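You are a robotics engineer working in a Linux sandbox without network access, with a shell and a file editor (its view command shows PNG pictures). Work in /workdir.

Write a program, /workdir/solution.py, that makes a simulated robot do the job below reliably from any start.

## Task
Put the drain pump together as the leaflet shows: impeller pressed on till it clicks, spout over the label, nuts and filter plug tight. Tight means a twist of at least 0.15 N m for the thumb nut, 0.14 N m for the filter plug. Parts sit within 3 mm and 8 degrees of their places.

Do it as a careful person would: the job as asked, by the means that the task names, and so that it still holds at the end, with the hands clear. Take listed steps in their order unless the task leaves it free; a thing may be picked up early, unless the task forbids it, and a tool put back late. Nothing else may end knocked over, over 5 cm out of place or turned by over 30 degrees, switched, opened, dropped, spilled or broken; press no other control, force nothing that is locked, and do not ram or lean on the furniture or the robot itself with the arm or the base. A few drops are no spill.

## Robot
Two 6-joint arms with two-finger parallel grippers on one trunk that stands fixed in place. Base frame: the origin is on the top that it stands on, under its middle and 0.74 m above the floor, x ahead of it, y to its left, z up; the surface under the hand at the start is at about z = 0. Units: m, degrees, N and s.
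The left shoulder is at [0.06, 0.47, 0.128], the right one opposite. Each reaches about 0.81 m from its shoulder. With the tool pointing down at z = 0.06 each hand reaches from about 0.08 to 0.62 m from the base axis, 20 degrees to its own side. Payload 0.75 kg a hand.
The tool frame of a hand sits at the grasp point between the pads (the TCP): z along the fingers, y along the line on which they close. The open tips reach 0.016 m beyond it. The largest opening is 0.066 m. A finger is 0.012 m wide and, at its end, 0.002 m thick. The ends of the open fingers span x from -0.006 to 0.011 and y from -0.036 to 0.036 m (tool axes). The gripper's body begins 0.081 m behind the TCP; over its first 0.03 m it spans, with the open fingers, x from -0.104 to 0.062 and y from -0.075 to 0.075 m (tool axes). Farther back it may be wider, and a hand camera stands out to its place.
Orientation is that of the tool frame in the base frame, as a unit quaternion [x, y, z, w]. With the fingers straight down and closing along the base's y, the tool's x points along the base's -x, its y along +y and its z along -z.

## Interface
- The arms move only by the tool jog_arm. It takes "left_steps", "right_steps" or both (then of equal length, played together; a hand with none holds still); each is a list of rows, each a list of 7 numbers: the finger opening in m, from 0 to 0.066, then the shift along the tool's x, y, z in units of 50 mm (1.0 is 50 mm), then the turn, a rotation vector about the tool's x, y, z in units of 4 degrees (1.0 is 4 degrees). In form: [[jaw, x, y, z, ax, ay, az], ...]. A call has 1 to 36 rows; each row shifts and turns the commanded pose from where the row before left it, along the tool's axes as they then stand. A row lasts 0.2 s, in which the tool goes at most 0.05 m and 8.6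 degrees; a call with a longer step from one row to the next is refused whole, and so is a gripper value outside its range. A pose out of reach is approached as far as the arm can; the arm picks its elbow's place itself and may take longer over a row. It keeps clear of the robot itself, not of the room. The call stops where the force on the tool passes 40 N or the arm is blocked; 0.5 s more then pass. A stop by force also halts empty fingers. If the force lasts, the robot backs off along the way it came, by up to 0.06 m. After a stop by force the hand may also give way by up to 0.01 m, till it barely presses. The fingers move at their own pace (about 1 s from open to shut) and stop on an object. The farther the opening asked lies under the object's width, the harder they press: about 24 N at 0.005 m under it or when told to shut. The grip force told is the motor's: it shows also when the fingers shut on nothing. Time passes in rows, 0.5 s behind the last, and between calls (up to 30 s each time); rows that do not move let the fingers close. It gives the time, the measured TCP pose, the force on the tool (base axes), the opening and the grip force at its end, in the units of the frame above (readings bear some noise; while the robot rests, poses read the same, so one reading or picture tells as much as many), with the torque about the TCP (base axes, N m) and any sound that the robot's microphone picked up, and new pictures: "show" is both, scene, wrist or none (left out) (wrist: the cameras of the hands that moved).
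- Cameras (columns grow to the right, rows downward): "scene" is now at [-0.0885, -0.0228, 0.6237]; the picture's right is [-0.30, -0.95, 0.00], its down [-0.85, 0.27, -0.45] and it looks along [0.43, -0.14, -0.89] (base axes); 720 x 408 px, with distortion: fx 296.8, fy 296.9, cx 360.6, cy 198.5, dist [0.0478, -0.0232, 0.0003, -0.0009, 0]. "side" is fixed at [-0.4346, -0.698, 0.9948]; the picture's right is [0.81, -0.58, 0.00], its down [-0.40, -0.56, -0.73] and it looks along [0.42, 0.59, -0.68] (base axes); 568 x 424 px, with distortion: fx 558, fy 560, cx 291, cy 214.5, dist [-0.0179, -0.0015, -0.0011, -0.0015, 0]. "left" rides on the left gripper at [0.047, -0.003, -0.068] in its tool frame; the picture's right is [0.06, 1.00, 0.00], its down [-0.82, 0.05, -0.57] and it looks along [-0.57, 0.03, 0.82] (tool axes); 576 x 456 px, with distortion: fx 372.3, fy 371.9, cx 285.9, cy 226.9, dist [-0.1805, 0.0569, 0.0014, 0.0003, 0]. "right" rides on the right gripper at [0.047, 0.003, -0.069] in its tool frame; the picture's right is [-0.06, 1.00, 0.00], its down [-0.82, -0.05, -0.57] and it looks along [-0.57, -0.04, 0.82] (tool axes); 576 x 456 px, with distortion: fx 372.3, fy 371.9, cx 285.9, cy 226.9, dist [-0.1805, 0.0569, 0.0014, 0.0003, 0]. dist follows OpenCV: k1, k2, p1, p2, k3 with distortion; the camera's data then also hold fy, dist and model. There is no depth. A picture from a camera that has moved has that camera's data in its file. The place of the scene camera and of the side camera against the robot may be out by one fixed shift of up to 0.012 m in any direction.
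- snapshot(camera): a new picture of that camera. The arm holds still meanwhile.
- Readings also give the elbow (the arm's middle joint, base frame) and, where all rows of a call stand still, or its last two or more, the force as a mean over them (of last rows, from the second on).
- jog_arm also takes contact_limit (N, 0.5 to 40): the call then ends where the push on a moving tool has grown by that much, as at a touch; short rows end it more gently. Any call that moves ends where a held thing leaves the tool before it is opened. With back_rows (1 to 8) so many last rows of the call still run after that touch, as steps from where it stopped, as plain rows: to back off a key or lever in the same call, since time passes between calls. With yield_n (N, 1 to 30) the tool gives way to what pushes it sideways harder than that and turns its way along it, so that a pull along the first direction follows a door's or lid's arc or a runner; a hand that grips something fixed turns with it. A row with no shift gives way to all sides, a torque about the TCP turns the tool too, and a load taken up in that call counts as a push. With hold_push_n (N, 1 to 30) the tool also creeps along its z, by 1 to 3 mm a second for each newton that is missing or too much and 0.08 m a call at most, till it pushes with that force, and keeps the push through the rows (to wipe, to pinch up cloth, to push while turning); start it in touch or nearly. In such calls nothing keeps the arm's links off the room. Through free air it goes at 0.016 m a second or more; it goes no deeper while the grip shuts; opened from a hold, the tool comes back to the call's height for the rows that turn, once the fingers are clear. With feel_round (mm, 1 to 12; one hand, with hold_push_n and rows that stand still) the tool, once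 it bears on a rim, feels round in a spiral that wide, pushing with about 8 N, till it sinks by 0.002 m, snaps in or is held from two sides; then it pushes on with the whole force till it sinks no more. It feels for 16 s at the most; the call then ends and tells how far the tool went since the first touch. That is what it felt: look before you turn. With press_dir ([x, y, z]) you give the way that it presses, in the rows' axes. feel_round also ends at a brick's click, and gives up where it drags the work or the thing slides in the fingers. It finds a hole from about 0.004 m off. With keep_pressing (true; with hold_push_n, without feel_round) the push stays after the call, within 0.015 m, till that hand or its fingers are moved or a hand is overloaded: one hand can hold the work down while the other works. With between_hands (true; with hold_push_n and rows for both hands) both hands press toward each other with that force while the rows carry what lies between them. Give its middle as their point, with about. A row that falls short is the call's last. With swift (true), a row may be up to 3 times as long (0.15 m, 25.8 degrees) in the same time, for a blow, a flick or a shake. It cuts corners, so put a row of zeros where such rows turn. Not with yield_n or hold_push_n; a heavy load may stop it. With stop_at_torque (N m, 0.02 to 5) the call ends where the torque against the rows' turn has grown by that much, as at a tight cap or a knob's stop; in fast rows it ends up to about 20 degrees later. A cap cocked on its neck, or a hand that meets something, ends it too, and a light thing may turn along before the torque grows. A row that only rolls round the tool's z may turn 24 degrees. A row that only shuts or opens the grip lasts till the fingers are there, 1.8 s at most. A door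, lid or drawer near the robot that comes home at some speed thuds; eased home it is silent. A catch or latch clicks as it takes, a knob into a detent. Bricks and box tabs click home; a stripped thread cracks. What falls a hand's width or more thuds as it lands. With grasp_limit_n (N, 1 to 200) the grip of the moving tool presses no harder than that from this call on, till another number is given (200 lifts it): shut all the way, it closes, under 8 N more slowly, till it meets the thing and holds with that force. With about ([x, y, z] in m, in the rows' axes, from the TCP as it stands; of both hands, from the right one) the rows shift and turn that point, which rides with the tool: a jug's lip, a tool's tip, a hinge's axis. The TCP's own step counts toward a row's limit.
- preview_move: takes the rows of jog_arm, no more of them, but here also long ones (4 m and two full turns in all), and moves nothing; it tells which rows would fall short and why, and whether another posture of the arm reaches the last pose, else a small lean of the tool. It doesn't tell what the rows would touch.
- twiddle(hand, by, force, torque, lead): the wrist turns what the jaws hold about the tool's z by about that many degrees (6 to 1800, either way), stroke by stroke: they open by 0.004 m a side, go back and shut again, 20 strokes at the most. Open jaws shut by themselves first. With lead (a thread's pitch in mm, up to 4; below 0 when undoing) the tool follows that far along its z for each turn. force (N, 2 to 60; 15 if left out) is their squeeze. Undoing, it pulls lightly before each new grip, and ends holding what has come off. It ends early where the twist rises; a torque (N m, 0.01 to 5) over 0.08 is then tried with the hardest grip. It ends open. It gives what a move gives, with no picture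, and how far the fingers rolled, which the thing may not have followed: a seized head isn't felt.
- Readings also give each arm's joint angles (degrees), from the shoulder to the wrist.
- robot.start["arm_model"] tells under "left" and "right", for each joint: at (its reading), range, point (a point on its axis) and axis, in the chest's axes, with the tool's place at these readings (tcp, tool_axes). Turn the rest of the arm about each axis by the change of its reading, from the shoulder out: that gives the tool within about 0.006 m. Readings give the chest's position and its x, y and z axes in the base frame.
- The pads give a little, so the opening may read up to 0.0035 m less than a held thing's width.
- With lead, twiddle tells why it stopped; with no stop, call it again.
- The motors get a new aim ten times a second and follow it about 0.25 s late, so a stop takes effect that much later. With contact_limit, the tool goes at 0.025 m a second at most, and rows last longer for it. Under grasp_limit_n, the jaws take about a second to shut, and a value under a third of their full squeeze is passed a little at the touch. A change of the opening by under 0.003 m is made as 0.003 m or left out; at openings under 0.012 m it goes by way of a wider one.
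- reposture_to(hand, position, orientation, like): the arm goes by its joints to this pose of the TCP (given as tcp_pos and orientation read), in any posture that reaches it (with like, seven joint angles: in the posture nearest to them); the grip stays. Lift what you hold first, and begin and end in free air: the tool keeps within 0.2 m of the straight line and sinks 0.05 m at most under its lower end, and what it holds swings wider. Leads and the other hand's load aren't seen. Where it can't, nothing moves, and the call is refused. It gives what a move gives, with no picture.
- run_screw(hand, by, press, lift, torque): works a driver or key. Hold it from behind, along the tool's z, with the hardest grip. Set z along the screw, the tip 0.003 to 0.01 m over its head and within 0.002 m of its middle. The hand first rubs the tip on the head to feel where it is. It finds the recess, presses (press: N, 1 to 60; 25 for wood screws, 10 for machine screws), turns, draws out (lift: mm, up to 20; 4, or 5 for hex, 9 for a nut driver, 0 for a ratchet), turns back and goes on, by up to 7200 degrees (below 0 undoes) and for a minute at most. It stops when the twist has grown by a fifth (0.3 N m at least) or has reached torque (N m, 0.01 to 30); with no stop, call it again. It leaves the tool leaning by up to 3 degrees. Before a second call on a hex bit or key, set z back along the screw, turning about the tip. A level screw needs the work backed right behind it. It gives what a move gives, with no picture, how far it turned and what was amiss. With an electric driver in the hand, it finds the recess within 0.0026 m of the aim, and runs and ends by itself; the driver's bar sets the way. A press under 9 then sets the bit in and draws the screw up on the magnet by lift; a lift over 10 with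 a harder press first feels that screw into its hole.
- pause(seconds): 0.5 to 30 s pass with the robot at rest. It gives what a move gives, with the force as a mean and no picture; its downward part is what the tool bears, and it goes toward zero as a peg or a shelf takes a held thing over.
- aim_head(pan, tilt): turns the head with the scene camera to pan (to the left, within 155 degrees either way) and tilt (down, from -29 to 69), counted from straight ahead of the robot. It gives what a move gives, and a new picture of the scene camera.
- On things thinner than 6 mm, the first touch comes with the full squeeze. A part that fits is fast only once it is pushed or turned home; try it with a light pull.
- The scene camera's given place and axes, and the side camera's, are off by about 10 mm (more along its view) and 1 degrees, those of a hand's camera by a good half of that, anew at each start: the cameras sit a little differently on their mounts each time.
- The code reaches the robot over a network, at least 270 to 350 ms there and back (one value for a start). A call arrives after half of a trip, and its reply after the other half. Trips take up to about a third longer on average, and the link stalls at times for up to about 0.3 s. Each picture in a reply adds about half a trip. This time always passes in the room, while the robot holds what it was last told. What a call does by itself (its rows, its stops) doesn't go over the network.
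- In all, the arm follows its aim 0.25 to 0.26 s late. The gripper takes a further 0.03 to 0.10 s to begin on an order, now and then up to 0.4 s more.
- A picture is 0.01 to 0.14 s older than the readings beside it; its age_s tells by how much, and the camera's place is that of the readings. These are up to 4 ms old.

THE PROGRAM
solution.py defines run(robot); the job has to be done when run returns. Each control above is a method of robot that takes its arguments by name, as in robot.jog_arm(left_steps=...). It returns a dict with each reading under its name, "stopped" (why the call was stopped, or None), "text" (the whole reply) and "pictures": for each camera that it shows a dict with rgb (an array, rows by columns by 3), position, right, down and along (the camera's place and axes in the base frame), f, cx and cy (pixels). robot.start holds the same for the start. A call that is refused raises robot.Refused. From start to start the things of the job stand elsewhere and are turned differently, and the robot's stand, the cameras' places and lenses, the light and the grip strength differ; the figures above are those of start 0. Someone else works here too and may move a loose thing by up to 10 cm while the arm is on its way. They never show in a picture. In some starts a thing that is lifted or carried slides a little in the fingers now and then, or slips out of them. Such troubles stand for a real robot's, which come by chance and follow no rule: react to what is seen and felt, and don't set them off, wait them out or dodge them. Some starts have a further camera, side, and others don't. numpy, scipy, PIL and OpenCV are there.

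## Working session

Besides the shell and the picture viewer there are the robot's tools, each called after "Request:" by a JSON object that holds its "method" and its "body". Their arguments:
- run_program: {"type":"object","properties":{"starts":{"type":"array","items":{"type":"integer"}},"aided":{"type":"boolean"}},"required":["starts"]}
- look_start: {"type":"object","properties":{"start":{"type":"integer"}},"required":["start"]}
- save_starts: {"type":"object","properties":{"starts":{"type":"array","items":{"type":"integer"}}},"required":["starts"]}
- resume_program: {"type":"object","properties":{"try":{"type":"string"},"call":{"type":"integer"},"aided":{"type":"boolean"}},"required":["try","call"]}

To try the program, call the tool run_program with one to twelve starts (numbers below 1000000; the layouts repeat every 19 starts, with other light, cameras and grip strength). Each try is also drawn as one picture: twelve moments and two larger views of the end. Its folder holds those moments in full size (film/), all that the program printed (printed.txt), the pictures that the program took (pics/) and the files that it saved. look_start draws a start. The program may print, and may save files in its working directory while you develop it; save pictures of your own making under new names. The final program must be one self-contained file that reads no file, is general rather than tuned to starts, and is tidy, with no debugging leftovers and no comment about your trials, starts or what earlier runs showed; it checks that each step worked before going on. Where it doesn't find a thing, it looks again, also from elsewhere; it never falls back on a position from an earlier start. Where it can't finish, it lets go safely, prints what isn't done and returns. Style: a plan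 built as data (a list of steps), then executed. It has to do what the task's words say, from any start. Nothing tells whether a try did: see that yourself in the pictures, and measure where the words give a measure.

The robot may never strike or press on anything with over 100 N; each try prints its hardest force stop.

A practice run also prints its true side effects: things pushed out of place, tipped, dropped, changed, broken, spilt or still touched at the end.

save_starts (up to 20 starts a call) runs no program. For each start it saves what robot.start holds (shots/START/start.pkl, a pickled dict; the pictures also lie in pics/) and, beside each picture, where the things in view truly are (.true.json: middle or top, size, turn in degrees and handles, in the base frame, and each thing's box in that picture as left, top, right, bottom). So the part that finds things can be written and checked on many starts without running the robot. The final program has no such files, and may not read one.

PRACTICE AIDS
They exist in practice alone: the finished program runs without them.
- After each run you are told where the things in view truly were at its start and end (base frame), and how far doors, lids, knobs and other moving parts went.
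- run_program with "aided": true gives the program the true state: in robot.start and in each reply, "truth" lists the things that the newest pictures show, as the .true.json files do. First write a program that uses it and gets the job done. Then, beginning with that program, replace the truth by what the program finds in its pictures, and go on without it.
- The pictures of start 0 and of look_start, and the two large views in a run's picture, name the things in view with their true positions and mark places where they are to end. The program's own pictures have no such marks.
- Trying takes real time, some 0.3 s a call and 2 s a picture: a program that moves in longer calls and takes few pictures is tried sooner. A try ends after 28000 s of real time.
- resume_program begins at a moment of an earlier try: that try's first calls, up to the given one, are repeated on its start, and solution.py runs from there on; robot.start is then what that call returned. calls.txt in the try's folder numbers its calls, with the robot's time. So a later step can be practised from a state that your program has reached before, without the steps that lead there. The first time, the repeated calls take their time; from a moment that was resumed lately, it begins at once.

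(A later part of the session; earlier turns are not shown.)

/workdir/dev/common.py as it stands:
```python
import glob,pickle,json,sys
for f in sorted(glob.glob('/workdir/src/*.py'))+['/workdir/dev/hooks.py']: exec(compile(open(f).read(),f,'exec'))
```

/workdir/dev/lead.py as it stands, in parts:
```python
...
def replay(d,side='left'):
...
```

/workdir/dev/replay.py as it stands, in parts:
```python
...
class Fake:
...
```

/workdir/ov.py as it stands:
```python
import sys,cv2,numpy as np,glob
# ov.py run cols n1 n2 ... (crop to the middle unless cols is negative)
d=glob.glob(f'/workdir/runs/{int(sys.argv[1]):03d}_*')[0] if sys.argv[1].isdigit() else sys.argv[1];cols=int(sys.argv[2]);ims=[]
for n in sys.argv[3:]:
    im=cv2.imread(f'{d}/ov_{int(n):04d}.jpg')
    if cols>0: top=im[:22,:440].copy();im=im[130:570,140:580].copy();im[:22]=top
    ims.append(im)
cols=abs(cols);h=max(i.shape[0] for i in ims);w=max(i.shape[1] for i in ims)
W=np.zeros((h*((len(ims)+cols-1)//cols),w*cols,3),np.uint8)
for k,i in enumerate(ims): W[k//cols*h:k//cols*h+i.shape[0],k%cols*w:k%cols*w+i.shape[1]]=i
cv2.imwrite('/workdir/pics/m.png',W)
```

```bash
cd /workdir && cut -c1-190 runs/025_start7/printed.txt | head -105; python3 ov.py 25 3 $(ls runs/025_start7/ov_* | sed 's/.*ov_0*//;s/.jpg//')
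```

```text
restored 749.5 749.8
[4] see motor q 0.73 seen 0.69 d [ 0.17  0.1   0.02 -0.02 -0.02 -0.05] 
[4] see first nut q 0.59 seen 1.00 d [ 0.67  0.26 -1.97  0.08  0.25  0.06] 
[4] [  0.37 -47.02  73.19] ((75, 88.0, 0), ([0.193, 0.0], -96.0))
[8] approach 2 [-0.48 -0.28  0.57]
[10] 0 [ 0.1 -0.5 84. ] [-0.2 -0.3 83.8] tw 0.05 [-0.17, -0.04, 0.03] [1.6, 1.3, 0.1] ((75, 51.0, 0), ([0.193, 0.0], -96.0)) 23.70
[12] 1 [ 0.1  0.6 83.9] [ 0.1  0.1 83.8] tw 0.05 [-0.04, -0.03, 0.04] [1.3, 2.1, -0.1] ((75, 15.0, 0), ([0.193, 0.0], -96.0)) 24.40
[14] 2 [ 0.  -0.2 83.8] [-0.4 -0.4 83.8] tw 0.06 [-0.02, -0.04, 0.05] [0.9, 0.4, 0.1] ((75, -19.0, 0), ([0.193, 0.0], -96.0)) 24.40
[16] 3 [ 0.1 -0.7 83.9] [-0.4 -0.4 83.9] tw 0.11 [-0.04, -0.15, 0.09] [-0.8, -1.4, 0.1] ((75, -45.0, 0), ([0.193, 0.0], -96.0)) 23.00
[18] 4 [ 0.2 -0.2 84.1] [-0.1 -0.1 84.1] tw 0.05 [0.18, -0.08, 0.05] [-1.4, -1.9, 0.3] ((74, -83.0, 0), ([0.193, 0.0], -96.0)) 23.90
[20] 5 [ 0.2 -0.1 84.5] [-0.  -0.1 84.5] tw 0.04 [0.04, -0.04, 0.04] [0.8, -1.0, -0.6] ((74, -119.0, 0), ([0.193, 0.0], -96.0)) 24.40
[22] 6 [ 0.7  0.7 85.1] [ 0.4  0.9 85.2] tw 0.08 [0.01, -0.05, 0.08] [2.6, 2.1, 0.8] ((74, -150.0, 0), ([0.193, 0.0], -96.0)) 24.40
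[24] 7 [ 0.2  1.1 85.1] [ 0.4  0.8 84.9] tw 0.08 [0.07, -0.17, 0.07] [0.2, 0.3, 0.7] ((74, 180.0, 0), ([0.193, 0.0], -96.0)) 23.00
[26] 8 [ 0.1  1.1 84.9] [ 0.5  1.  85. ] tw 0.06 [0.05, -0.12, 0.05] [0.7, -0.9, -0.1] ((74, 142.0, 0), ([0.193, 0.0], -96.0)) 23.80
[28] 9 [ 0.2  0.4 84.8] [ 0.1  0.3 84.4] tw 0.06 [-0.03, -0.02, 0.06] [1.6, 3.8, 0.1] ((74, 106.0, 0), ([0.193, 0.0], -96.0)) 24.40
[30] 10 [-0.1  0.3 84.3] [ 0.3  0.3 84.2] tw 0.03 [-0.09, -0.04, 0.02] [0.8, 1.5, 1.3] ((74, 76.0, 0), ([0.193, 0.0], -96.0)) 24.40
[32] 11 [ 0.3  0.4 84.3] [ 0.2  0.1 84.3] tw 0.06 [0.05, -0.1, 0.05] [-0.5, -2.3, 0.1] ((74, 45.0, 0), ([0.193, 0.0], -96.0)) 23.00
[34] 12 [-0.2  0.2 84.2] [ 0.1 -0.3 84.3] tw 0.03 [-0.11, -0.02, 0.02] [0.8, 0.4, 0.7] ((74, 7.0, 0), ([0.193, 0.0], -96.0)) 23.70
[36] 13 [ 0.1 -0.2 84.2] [-0.1 -0.1 84.5] tw 0.09 [-0.05, -0.14, 0.07] [0.7, 0.0, -0.1] ((74, -27.0, 0), ([0.193, 0.0], -96.0)) 24.40
[38] 14 [-0.6  0.4 84.6] [ 0.3  0.5 84.6] tw 0.05 [0.05, -0.08, 0.04] [1.1, 1.0, 0.1] ((74, -52.0, 0), ([0.193, 0.0], -96.0)) 23.70
[41] see motor q 0.63 seen 0.76 d [ 0.41 -0.46 -0.13 -0.05 -0.05 -0.49] 
[41] see first nut q 0.53 seen 1.00 d [-0.14 -0.73  0.23  0.22 -0.1  -0.03] 
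[41] [  0.32 -47.18  73.11] ((74, -52.0, 0), ([0.193, 0.0], -96.0))
[51] approach 5 [-0.69 -0.24 -0.6 ]
[53] 15 [-0.4 -0.5 81.5] [-0.2 -0.7 81.7] tw 0.08 [-0.01, -0.11, 0.07] [0.2, -0.3, 1.5] ((73, -90.0, 0), ([0.193, 0.0], -96.0)) 22.80
[55] 16 [-0.3 -0.9 81.7] [-0.3 -0.8 81.7] tw 0.01 [-0.05, -0.05, 0.0] [1.8, 0.5, 0.1] ((73, -126.0, 0), ([0.193, 0.0], -96.0)) 23.90
[57] 17 [-0.4 -0.7 81.4] [-0.5 -0.9 81.3] tw 0.03 [-0.14, -0.01, 0.02] [2.0, 2.1, 1.5] ((73, -162.0, 0), ([0.193, 0.0], -96.0)) 24.60
[59] 18 [-0.2 -1.  81.3] [-0.6 -1.2 81.4] tw 0.07 [0.08, -0.12, 0.06] [-0.4, -2.8, 0.2] ((73, 166.0, 0), ([0.193, 0.0], -96.0)) 24.40
[61] 19 [-0.2 -0.9 81.8] [-0.5 -0.8 81.8] tw 0.06 [-0.1, 0.0, 0.05] [1.3, 1.7, 0.2] ((73, 133.0, 0), ([0.193, 0.0], -96.0)) 22.80
[63] 20 [-0.2 -1.  81.8] [-0.5 -0.9 81.8] tw 0.03 [-0.18, -0.01, 0.02] [2.2, 1.7, 4.0] ((73, 96.0, 0), ([0.193, 0.0], -96.0)) 23.40
[65] 21 [-0.6 -0.6 81.9] [-0.1 -0.9 81.7] tw 0.06 [0.03, -0.07, 0.05] [2.2, 0.6, 0.4] ((73, 60.0, 0), ([0.193, 0.0], -96.0)) 24.50
[67] 22 [-0.4 -0.2 81.6] [-0.2 -0.2 81.9] tw 0.06 [0.09, -0.11, 0.05] [1.9, 0.9, 0.4] ((73, 26.0, 0), ([0.193, 0.0], -96.0)) 24.40
[69] 23 [-0.4 -1.  81.8] [-0.7 -1.3 82. ] tw 0.04 [0.01, -0.05, 0.04] [0.2, -0.2, -0.6] ((73, -1.0, 0), ([0.193, 0.0], -96.0)) 22.80
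[71] 24 [-0.2 -0.5 81.8] [-0.4 -0.6 82. ] tw 0.01 [0.01, -0.08, 0.0] [0.0, -0.4, -0.1] ((73, -38.0, 0), ([0.193, 0.0], -96.0)) 23.90
[73] 25 [ 0.2 -0.6 82. ] [-0.4 -0.5 82. ] tw 0.02 [0.03, -0.1, 0.01] [2.1, 1.9, 0.8] ((72, -73.0, 0), ([0.193, 0.0], -96.0)) 24.60
[75] 26 [-0.4 -0.6 81.5] [-0.7 -0.8 81.6] tw 0.09 [-0.04, -0.07, 0.08] [2.1, 0.9, 0.4] ((72, -105.0, 0), ([0.193, 0.0], -96.0)) 24.40
[77] 27 [-0.3 -0.7 81.4] [-0.7 -0.8 81.5] tw 0.07 [0.12, -0.18, 0.06] [1.5, -0.2, -0.7] ((72, -137.0, 0), ([0.193, 0.0], -96.0)) 22.80
[79] 28 [-0.3 -1.  81.5] [-0.6 -1.  81.5] tw 0.04 [0.15, -0.07, 0.04] [0.3, -1.3, 0.2] ((72, -175.0, 0), ([0.193, 0.0], -96.0)) 23.70
[81] 29 [-1.2 -0.8 81.9] [-0.8 -1.  81.9] tw 0.08 [-0.22, -0.1, 0.05] [1.0, 0.1, 1.2] ((72, 149.0, 0), ([0.193, 0.0], -96.0)) 24.40
[84] see motor q 0.62 seen 0.79 d [ 0.27  0.24 -0.12  0.02 -0.1  -0.19] 
[84] see first nut q 0.68 seen 1.00 d [-0.35 -0.16 -1.76  0.61 -0.13 -0.07] 
[84] [  0.24 -47.23  72.5 ] ((72, 149.0, 0), ([0.193, 0.0], -96.0))
[86] approach 1 [ 0.5  -0.5   0.71]
[87] === step 16 call 566 t 916.10
[88] 30 [ 0.6 -0.7 81.2] [-0.3 -1.  80.7] tw 0.02 [-0.11, -0.02, 0.01] [1.3, 4.1, 0.1] ((72, 115.0, 0), ([0.193, 0.0], -96.0)) 24.60
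[90] 31 [ 0.6 -0.5 80.7] [-0.1 -0.7 80.6] tw 0.01 [-0.15, -0.07, -0.01] [0.4, 2.1, 0.5] ((72, 89.0, 0), ([0.193, 0.0], -96.0)) 22.80
[92] 32 [ 0.6 -0.7 80.6] [-0.1 -0.7 80.5] tw 0.04 [-0.02, -0.04, 0.03] [1.0, 2.5, 0.5] ((72, 53.0, 0), ([0.193, 0.0], -96.0)) 24.10
[94] 33 [ 0.2 -0.5 80.5] [-0.1 -0.6 80.4] tw 0.04 [-0.19, 0.03, 0.03] [1.5, 3.0, 4.4] ((72, 18.0, 0), ([0.193, 0.0], -96.0)) 24.60
[96] 34 [ 0.3 -0.5 80.4] [-0.1 -0.6 80.4] tw 0.05 [-0.19, -0.03, 0.03] [0.7, 3.5, 3.2] ((72, -12.0, 0), ([0.193, 0.0], -96.0)) 24.10
[98] 35 [ 0.2 -1.6 80.3] [-0.5 -0.9 80.3] tw 0.08 [-0.01, -0.14, 0.06] [-0.7, -1.2, 0.6] ((72, -46.0, 0), ([0.193, 0.0], -96.0)) 22.80
[100] 36 [ 0.2 -1.2 79.8] [-0.5 -1.2 79.8] tw 0.03 [0.11, -0.1, 0.03] [-0.6, 1.4, 0.3] ((71, -84.0, 0), ([0.193, 0.0], -96.0)) 23.70
[102] 37 [ 0.1 -1.4 79.8] [-0.7 -1.5 79.7] tw 0.02 [-0.16, 0.03, 0.01] [1.3, 2.7, 0.1] ((71, -119.0, 0), ([0.193, 0.0], -96.0)) 24.50
[104] 38 [ 0.2 -1.7 79.9] [-0.6 -1.1 80.1] tw 0.04 [0.04, -0.08, 0.03] [0.9, -0.1, -0.4] ((71, -150.0, 0), ([0.193, 0.0], -96.0)) 24.40
[106] 39 [ 0.6 -1.2 80.1] [-0.5 -1.2 80. ] tw 0.05 [-0.04, -0.13, 0.03] [-0.2, 0.7, -0.4] ((71, 178.0, 0), ([0.193, 0.0], -96.0)) 22.80
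[108] 40 [-0.  -1.5 80. ] [-0.7 -1.7 80. ] tw 0.04 [-0.15, -0.01, 0.03] [0.8, 2.1, 0.8] ((71, 140.0, 0), ([0.193, 0.0], -96.0)) 23.20
[110] 41 [ 0.3 -1.8 80. ] [-0.4 -0.6 80.1] tw 0.03 [-0.05, -0.11, 0.01] [0.9, 0.4, 0.5] ((71, 104.0, 0), ([0.193, 0.0], -96.0)) 24.40
[112] 42 [ 0.4 -0.9 80. ] [-0.5 -0.8 80. ] tw 0.07 [0.12, -0.13, 0.06] [-0.1, -0.8, -0.3] ((71, 72.0, 0), ([0.193, 0.0], -96.0)) 24.50
[114] 43 [-0.1 -1.6 80.4] [-0.6 -1.  80.4] tw 0.06 [0.0, -0.14, 0.04] [-0.5, -1.6, 0.4] ((71, 44.0, 0), ([0.193, 0.0], -96.0)) 22.80
[116] 44 [ 0.1 -0.7 81.4] [-0.4 -0.7 81.4] tw 0.06 [-0.01, -0.14, 0.04] [-0.9, -1.8, -0.1] ((71, 8.0, 0), ([0.193, 0.0], -96.0)) 23.90
[119] see motor q 0.64 seen 0.76 d [ 0.1   0.69  0.01  0.06 -0.07 -0.02] 
[119] see first nut q 0.61 seen 1.00 d [-0.04 -0.23 -2.23  0.63  0.02 -0.02] 
[119] [  0.25 -47.27  71.9 ] ((71, 8.0, 0), ([0.193, 0.0], -96.0))
[121] approach 1 [ 0.37 -0.28  0.43]
[123] 45 [ 0.7 -0.6 79.5] [-0.3 -0.4 79. ] tw 0.08 [0.1, -0.2, 0.06] [-0.4, 1.1, 0.4] ((71, -27.0, 0), ([0.193, 0.0], -96.0)) 24.60
[125] 46 [ 0.4 -0.9 78.5] [-0.4 -0.8 78.4] tw -0.01 [0.01, -0.02, -0.01] [-0.5, -0.6, -0.4] ((71, -58.0, 0), ([0.193, 0.0], -96.0)) 24.20
[127] 47 [ 0.2 -0.8 78.3] [-0.5 -0.7 78.3] tw 0.02 [-0.01, -0.06, 0.01] [0.1, 1.0, 0.0] ((70, -92.0, 0), ([0.193, 0.0], -96.0)) 22.80
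[129] 48 [ 0.3 -0.9 78.3] [-0.7 -1.1 78.7] tw 0.10 [-0.01, -0.1, 0.09] [0.1, -0.7, 1.4] ((70, -129.0, 0), ([0.193, 0.0], -96.0)) 23.70
[131] 49 [-0.  -0.8 78.7] [-0.6 -0.7 78.8] tw 0.04 [-0.04, -0.11, 0.02] [0.8, -0.3, -0.9] ((70, -164.0, 0), ([0.193, 0.0], -96.0)) 24.50
[133] 50 [ 0.4 -0.9 78.8] [-0.6 -0.7 78.8] tw 0.04 [-0.12, -0.02, 0.03] [1.0, 1.0, 0.8] ((70, 165.0, 0), ([0.193, 0.0], -96.0)) 24.40
[135] 51 [-0.  -0.6 78.7] [-0.5 -0.6 78.7] tw 0.04 [0.05, -0.07, 0.04] [-0.2, -1.3, 1.1] ((70, 133.0, 0), ([0.193, 0.0], -96.0)) 22.80
[137] 52 [ 0.  -0.4 78.7] [-0.5 -0.5 78.8] tw 0.04 [0.12, -0.04, 0.04] [0.0, -2.8, 1.6] ((70, 97.0, 0), ([0.193, 0.0], -96.0)) 23.90
[139] 53 [ 0.   0.3 79.8] [-0.   0.3 79.6] tw 0.04 [0.02, -0.05, 0.04] [2.8, 2.0, 0.7] ((70, 62.0, 0), ([0.193, 0.0], -96.0)) 24.60
[141] 54 [ 0.5  0.2 79.6] [-0.   0.3 79.6] tw 0.02 [0.05, -0.07, 0.02] [1.1, 0.7, 0.1] ((70, 31.0, 0), ([0.193, 0.0], -96.0)) 24.20
[143] 55 [-0.  -0.5 78.9] [-0.4 -0.5 78.9] tw 0.02 [0.08, -0.07, 0.02] [0.3, 0.7, -0.5] ((70, -2.0, 0), ([0.193, 0.0], -96.0)) 22.80
[145] 56 [-0.2 -0.9 78.8] [-0.5 -0.8 78.8] tw 0.06 [-0.18, -0.03, 0.04] [0.2, 2.1, 0.9] ((70, -39.0, 0), ([0.193, 0.0], -96.0)) 23.50
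[147] 57 [ 0.3 -0.3 77.9] [-0.4 -0.4 78. ] tw 0.03 [0.15, -0.06, 0.03] [-0.6, -1.0, 0.2] ((69, -75.0, 0), ([0.193, 0.0], -96.0)) 24.40
[149] 58 [ 0.5 -0.  78.1] [-0.4 -0.6 78. ] tw 0.05 [-0.06, -0.06, 0.04] [-0.4, 1.0, -1.5] ((69, -105.0, 0), ([0.193, 0.0], -96.0)) 24.40
[151] 59 [ 0.  -0.9 77.9] [-0.7 -1.  78.2] tw 0.07 [0.02, -0.1, 0.06] [-0.5, 0.4, 0.6] ((69, -137.0, 0), ([0.193, 0.0], -96.0)) 22.80
[154] see motor q 0.62 seen 0.77 d [ 0.01  0.46 -0.01 -0.04 -0.09 -0.01] 
[154] see first nut q 0.50 seen 1.00 d [ 0.08  0.21 -3.18  0.73  0.12  0.02] 
[154] [  0.27 -47.23  71.18] ((69, -137.0, 0), ([0.193, 0.0], -96.0))
[158] approach 2 [0.04 0.33 1.14]
[160] 60 [-0.6  0.3 79.8] [-0.4  0.4 79.6] tw 0.07 [-0.04, -0.06, 0.06] [1.7, 0.8, 1.5] ((69, -174.0, 0), ([0.193, 0.0], -96.0)) 23.80
[162] 61 [ 0.1  0.5 79.2] [-0.2  0.2 79.2] tw 0.04 [-0.08, -0.08, 0.02] [1.0, -0.2, 0.3] ((69, 152.0, 0), ([0.193, 0.0], -96.0)) 24.50
[164] 62 [ 0.4  0.5 79.5] [-0.1  0.5 79.4] tw -0.01 [-0.11, 0.04, -0.01] [0.9, 0.5, 0.2] ((69, 120.0, 0), ([0.193, 0.0], -96.0)) 24.40
[166] 63 [ 0.1  0.8 78.9] [-0.   0.6 78.7] tw 0.05 [-0.01, -0.03, 0.05] [1.9, 1.4, 0.8] ((69, 89.0, 0), ([0.193, 0.0], -96.0)) 22.80
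[168] 64 [ 0.3  0.4 78.7] [-0.3  0.4 78.6] tw 0.06 [0.0, -0.05, 0.05] [1.4, 0.4, -0.2] ((69, 52.0, 0), ([0.193, 0.0], -96.0)) 23.70
[170] 65 [ 0.4  0.3 78.7] [-0.3  0.3 78.6] tw 0.01 [0.0, -0.03, 0.01] [1.0, 1.7, 0.7] ((69, 17.0, 0), ([0.193, 0.0], -96.0)) 24.50
[172] 66 [ 0.3  0.3 78.6] [-0.2  0.3 78.7] tw 0.06 [-0.01, -0.09, 0.05] [1.4, 0.8, -0.6] ((69, -3.0, 0), ([0.193, 0.0], -96.0)) 22.80
[174] 67 [ 0.5  0.3 78.7] [-0.3  0.3 78.6] tw 0.03 [-0.11, 0.02, 0.02] [0.4, 0.1, 0.6] ((69, -39.0, 0), ([0.193, 0.0], -96.0)) 23.80
[176] 68 [ 0.3  0.3 78.7] [-0.2  0.3 78.7] tw 0.02 [0.13, -0.07, 0.02] [-0.4, -1.6, -0.3] ((68, -73.0, 0), ([0.193, 0.0], -96.0)) 24.50
[178] 69 [ 0.5 -0.  78.6] [-0.6 -0.  78.9] tw 0.05 [-0.15, -0.07, 0.03] [1.6, 0.4, 0.4] ((68, -93.0, 0), ([0.193, 0.0], -96.0)) 22.80
[179] === step 17 call 658 t 1105.20
[181] 0.07 [-0.25, -0.06, 0.05] -27.59 ((68, -95.0, 0), ([0.193, 0.0], -96.0))
[182] 0.09 [-0.19, -0.05, 0.07] -25.20 ((68, -98.0, 0), ([0.193, 0.0], -96.0))
[183] 0.04 [-0.09, -0.11, 0.02] -23.42 ((68, -100.0, 0), ([0.193, 0.0], -96.0))
[184] 0.07 [-0.09, -0.11, 0.05] -21.29 ((68, -103.0, 0), ([0.193, 0.0], -96.0))
[185] 0.04 [0.08, -0.11, 0.03] -19.40 ((68, -105.0, 0), ([0.193, 0.0], -96.0))
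[186] 0.07 [0.06, -0.09, 0.06] -17.39 ((68, -110.0, 0), ([0.193, 0.0], -96.0))
[187] 0.02 [0.1, -0.1, 0.01] -15.29 ((68, -112.0, 0), ([0.193, 0.0], -96.0))
[188] 0.03 [0.08, -0.18, 0.01] -13.31 ((68, -114.0, 0), ([0.193, 0.0], -96.0))
[189] 0.05 [0.09, -0.19, 0.03] -11.40 ((68, -116.0, 0), ([0.193, 0.0], -96.0))
[190] 0.05 [0.11, -0.18, 0.04] -9.38 ((68, -118.0, 0), ([0.193, 0.0], -96.0))
[191] 0.08 [0.0, -0.18, 0.06] -7.30 ((68, -121.0, 0), ([0.193, 0.0], -96.0))
[192] 0.03 [-0.04, -0.18, 0.01] -5.44 ((68, -123.0, 0), ([0.193, 0.0], -96.0))
```

View /workdir/pics/m.png

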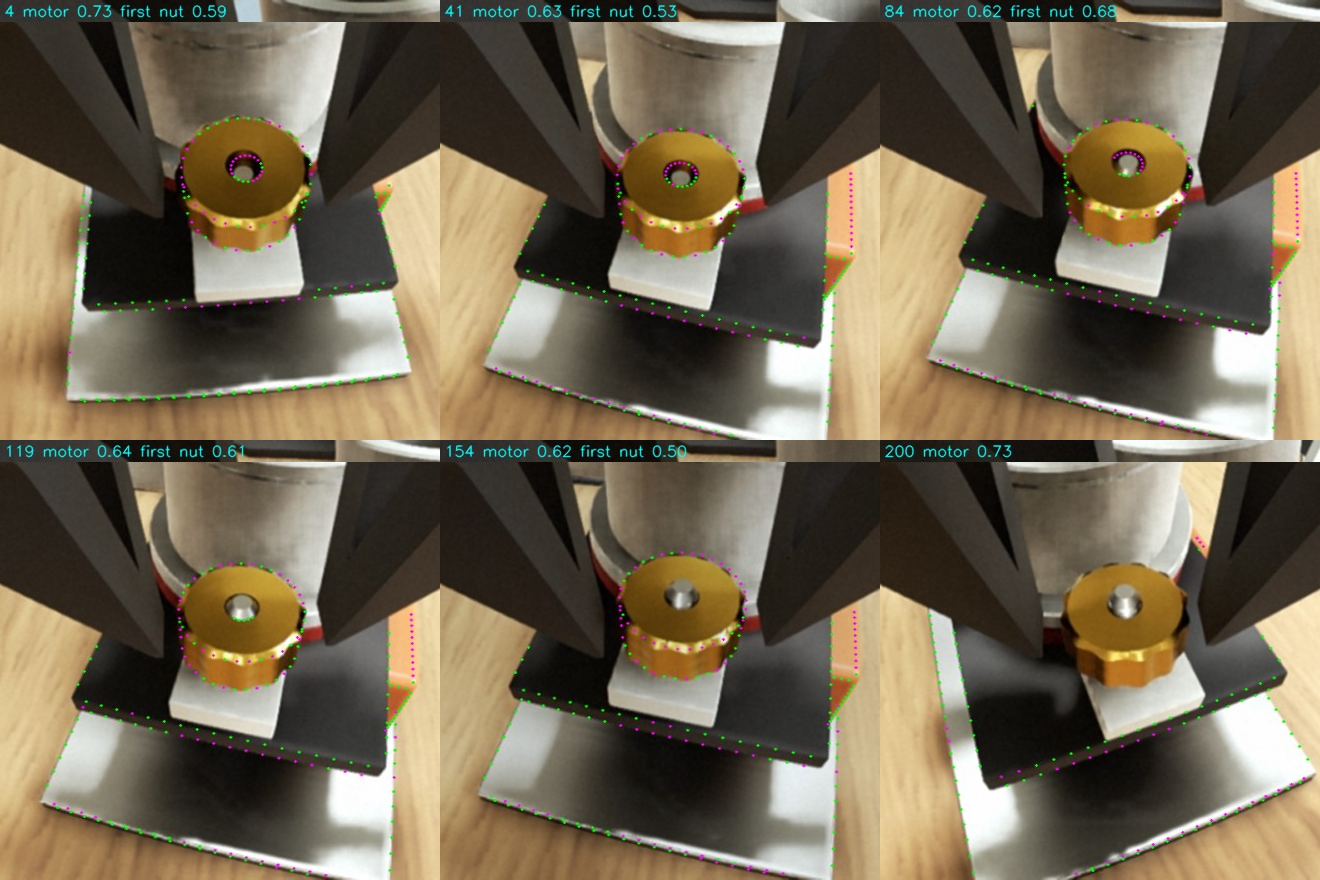

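```bash
cd /workdir && cat > dev/q3.py <<'EOF'
exec(open('/workdir/dev/replay.py').read())
f=Fake(int(sys.argv[1]));last=None
for i,(n,k,r) in enumerate(f.calls):
    if isinstance(r,str): continue
    cur=[(t['name'],t['centre'],t['size'],t['foot_top_z'],t['yaw'],t['tilt']) for t in r.get('truth',[]) if any(a in t['name'] for a in sys.argv[2:]) and 'board' not in t['name']]
    if cur!=last: print(i,n,cur);last=cur
EOF
python3 dev/q3.py 25 housing gasket | head -20
```

```text
0 jog_arm [('gasket ring', [0.193, -0.001, 0.059], [0.069, 0.069, 0.006], [0.056, 0.062], 174.0, 0), ('pump housing', [0.182, 0.0, 0.095], [0.124, 0.091, 0.066], [0.062, 0.128], -96.0, 0)]
12 jog_arm [('gasket ring', [0.193, 0.001, 0.059], [0.069, 0.069, 0.006], [0.056, 0.062], 168.0, 0), ('pump housing', [0.182, 0.002, 0.095], [0.124, 0.091, 0.066], [0.062, 0.128], -96.0, 0)]
31 jog_arm [('gasket ring', [0.193, 0.001, 0.059], [0.069, 0.069, 0.006], [0.056, 0.062], 168.0, 0), ('pump housing', [0.182, 0.002, 0.095], [0.124, 0.091, 0.066], [0.062, 0.128], -95.0, 0)]
35 jog_arm [('gasket ring', [0.193, 0.001, 0.059], [0.069, 0.069, 0.006], [0.056, 0.062], 168.0, 0), ('pump housing', [0.182, 0.002, 0.095], [0.124, 0.091, 0.066], [0.062, 0.128], -96.0, 0)]
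80 jog_arm [('gasket ring', [0.192, 0.0, 0.059], [0.069, 0.069, 0.006], [0.056, 0.062], 168.0, 0), ('pump housing', [0.182, 0.002, 0.095], [0.124, 0.091, 0.066], [0.062, 0.128], -96.0, 0)]
103 jog_arm [('gasket ring', [0.192, 0.0, 0.059], [0.069, 0.069, 0.006], [0.056, 0.062], 167.0, 0), ('pump housing', [0.182, 0.002, 0.095], [0.124, 0.091, 0.066], [0.062, 0.128], -96.0, 0)]
113 jog_arm [('gasket ring', [0.192, 0.0, 0.059], [0.069, 0.069, 0.006], [0.056, 0.062], 167.0, 0), ('pump housing', [0.181, 0.002, 0.095], [0.124, 0.091, 0.066], [0.062, 0.128], -96.0, 0)]
165 jog_arm [('gasket ring', [0.192, 0.0, 0.059], [0.069, 0.069, 0.006], [0.056, 0.062], 167.0, 0), ('pump housing', [0.181, 0.001, 0.095], [0.124, 0.091, 0.066], [0.062, 0.129], -96.0, 0)]
167 jog_arm [('gasket ring', [0.192, 0.0, 0.059], [0.069, 0.069, 0.006], [0.056, 0.062], 168.0, 0), ('pump housing', [0.181, 0.001, 0.096], [0.124, 0.091, 0.066], [0.061, 0.13], -95.0, 1)]
169 jog_arm [('gasket ring', [0.192, 0.0, 0.059], [0.069, 0.069, 0.006], [0.056, 0.062], 168.0, 0), ('pump housing', [0.181, 0.0, 0.096], [0.124, 0.091, 0.066], [0.061, 0.132], -95.0, 2)]
171 jog_arm [('gasket ring', [0.192, 0.0, 0.059], [0.069, 0.069, 0.006], [0.056, 0.062], 168.0, 0), ('pump housing', [0.181, 0.0, 0.097], [0.124, 0.091, 0.066], [0.06, 0.134], -95.0, 3)]
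173 jog_arm [('gasket ring', [0.192, 0.0, 0.059], [0.069, 0.069, 0.006], [0.056, 0.062], 168.0, 0), ('pump housing', [0.181, -0.001, 0.098], [0.124, 0.091, 0.066], [0.06, 0.136], -95.0, 5)]
175 jog_arm [('gasket ring', [0.192, 0.0, 0.059], [0.069, 0.069, 0.006], [0.056, 0.062], 168.0, 0), ('pump housing', [0.181, -0.002, 0.098], [0.124, 0.091, 0.066], [0.059, 0.137], -95.0, 5)]
177 jog_arm [('gasket ring', [0.192, 0.0, 0.059], [0.069, 0.069, 0.006], [0.056, 0.062], 168.0, 0), ('pump housing', [0.181, -0.003, 0.099], [0.124, 0.091, 0.066], [0.059, 0.139], -95.0, 7)]
180 jog_arm [('gasket ring', [0.192, 0.001, 0.059], [0.069, 0.069, 0.006], [0.056, 0.062], 168.0, 0), ('pump housing', [0.181, -0.003, 0.099], [0.124, 0.091, 0.066], [0.059, 0.139], -95.0, 7)]
183 jog_arm [('gasket ring', [0.192, 0.001, 0.059], [0.069, 0.069, 0.006], [0.056, 0.062], 168.0, 0), ('pump housing', [0.182, -0.003, 0.099], [0.124, 0.091, 0.066], [0.059, 0.139], -95.0, 7)]
184 jog_arm [('gasket ring', [0.192, 0.001, 0.059], [0.069, 0.069, 0.006], [0.056, 0.062], 168.0, 0), ('pump housing', [0.182, -0.003, 0.099], [0.124, 0.091, 0.066], [0.059, 0.139], -95.0, 6)]
185 jog_arm [('gasket ring', [0.193, 0.001, 0.059], [0.069, 0.069, 0.006], [0.056, 0.062], 168.0, 0), ('pump housing', [0.182, -0.002, 0.099], [0.124, 0.091, 0.066], [0.059, 0.139], -95.0, 6)]
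186 jog_arm [('gasket ring', [0.193, 0.001, 0.059], [0.069, 0.069, 0.006], [0.056, 0.062], 168.0, 0), ('pump housing', [0.182, -0.002, 0.099], [0.124, 0.091, 0.066], [0.059, 0.138], -94.0, 6)]
187 jog_arm [('gasket ring', [0.193, 0.001, 0.059], [0.069, 0.069, 0.006], [0.056, 0.062], 168.0, 0), ('pump housing', [0.182, -0.002, 0.098], [0.124, 0.091, 0.066], [0.059, 0.138], -95.0, 6)]
```

```bash
cd /workdir
cat > dev/q4.py <<'EOF'
import json,glob
for s in range(19):
    T=json.load(open(glob.glob(f'/workdir/shots/{s}/pics/*scene*.true.json')[0]))['things']
    g=lambda n:[t for t in T if t['name']==n]
    print(s,*[f"{n[-7:]}:{[round(1000*c) for c in t['centre'][:2]]}{t['yaw']:.0f}" for n in('pump motor','rotor board','rotor','gasket ring','pump leaflet','housing board','pump housing') for t in g(n)],[round(1000*c) for t in g('pump leaflet') for c in t['size']], [t['name'] for t in T][13:])
EOF
python3 dev/q4.py; python3 - <<'EOF'
import cv2
a=[cv2.imread(f'/workdir/pics/{n}.png') for n in('plug',)]
print([x.shape for x in a])
EOF
```

```text
0 p motor:[190, -32]-101 r board:[180, 200]-90 rotor:[230, 150]-90 et ring:[230, 245]-90 leaflet:[403, 309]-89 g board:[180, -240]-90 housing:[227, -270]-90 [420, 193, 265] []
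1 p motor:[127, 25]-101 r board:[130, 250]-90 rotor:[180, 200]-90 et ring:[180, 295]-90 leaflet:[387, 336]-93 g board:[142, -191]-92 housing:[188, -223]-92 [420, 193, 265] []
2 p motor:[130, 36]-94 r board:[130, 250]-90 rotor:[180, 200]-90 et ring:[180, 295]-90 leaflet:[367, 316]-96 g board:[143, -189]-97 housing:[186, -224]-97 [420, 193, 265] []
3 p motor:[241, 32]-70 r board:[280, 250]-90 rotor:[330, 200]-90 et ring:[330, 295]-90 leaflet:[496, 403]-90 g board:[292, -190]-90 housing:[339, -220]-90 [420, 193, 265] []
4 p motor:[194, 39]-72 r board:[230, 250]-90 rotor:[280, 200]-90 et ring:[280, 295]-90 leaflet:[464, 383]-91 g board:[235, -184]-91 housing:[281, -215]-91 [420, 193, 265] []
5 p motor:[284, 20]-97 r board:[277, 246]-87 rotor:[330, 199]-87 et ring:[325, 294]-87 leaflet:[508, 398]-93 g board:[280, -190]-90 housing:[327, -220]-90 [420, 193, 265] []
6 p motor:[138, 23]-83 r board:[130, 250]-90 rotor:[180, 200]-90 et ring:[180, 295]-90 leaflet:[364, 336]-93 g board:[148, -180]-93 housing:[194, -213]-93 [420, 193, 265] []
7 p motor:[193, 0]-96 r board:[180, 200]-90 rotor:[230, 150]-90 et ring:[230, 245]-90 leaflet:[407, 340]-90 g board:[195, -235]-86 housing:[244, -261]-86 [420, 193, 265] []
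8 p motor:[258, 23]-80 r board:[275, 244]-87 rotor:[328, 197]-87 et ring:[322, 292]-87 leaflet:[500, 397]-89 g board:[292, -190]-86 housing:[341, -217]-86 [420, 193, 265] []
9 p motor:[134, 25]-106 r board:[130, 250]-90 rotor:[180, 200]-90 et ring:[180, 295]-90 leaflet:[365, 345]-86 g board:[130, -190]-90 housing:[177, -220]-90 [420, 193, 265] []
10 p motor:[134, 20]-107 r board:[130, 250]-90 rotor:[180, 200]-90 et ring:[180, 295]-90 leaflet:[381, 369]-92 g board:[130, -187]-92 housing:[176, -219]-92 [420, 193, 265] []
11 p motor:[140, 19]-100 r board:[130, 250]-90 rotor:[180, 200]-90 et ring:[180, 295]-90 leaflet:[395, 349]-90 g board:[130, -190]-90 housing:[177, -220]-90 [420, 193, 265] []
12 p motor:[140, 38]-71 r board:[130, 250]-90 rotor:[180, 200]-90 et ring:[180, 295]-90 leaflet:[366, 359]-84 g board:[148, -184]-88 housing:[196, -212]-88 [420, 193, 265] []
13 p motor:[137, 47]-80 r board:[130, 250]-90 rotor:[180, 200]-90 et ring:[180, 295]-90 leaflet:[386, 355]-91 g board:[130, -190]-90 housing:[177, -220]-90 [420, 193, 265] []
14 p motor:[123, 48]-92 r board:[130, 250]-90 rotor:[180, 200]-90 et ring:[180, 295]-90 leaflet:[360, 323]-89 g board:[143, -197]-95 housing:[187, -231]-95 [420, 193, 265] []
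15 p motor:[140, 45]-79 r board:[130, 250]-90 rotor:[180, 200]-90 et ring:[180, 295]-90 leaflet:[357, 338]-86 g board:[135, -183]-93 housing:[180, -215]-93 [420, 193, 265] []
16 p motor:[195, -18]-83 r board:[170, 191]-92 rotor:[218, 139]-92 et ring:[222, 234]-92 leaflet:[391, 330]-88 g board:[180, -240]-90 housing:[227, -270]-90 [420, 193, 265] []
17 p motor:[226, 37]-102 r board:[280, 250]-90 rotor:[330, 200]-90 et ring:[330, 295]-90 leaflet:[504, 401]-89 g board:[284, -182]-92 housing:[330, -213]-92 [420, 193, 265] []
18 p motor:[142, 51]-89 r board:[126, 250]-93 rotor:[174, 198]-93 et ring:[178, 293]-93 leaflet:[348, 345]-89 g board:[146, -185]-100 housing:[187, -223]-100 [420, 193, 265] []
[(912, 1728, 3)]
```

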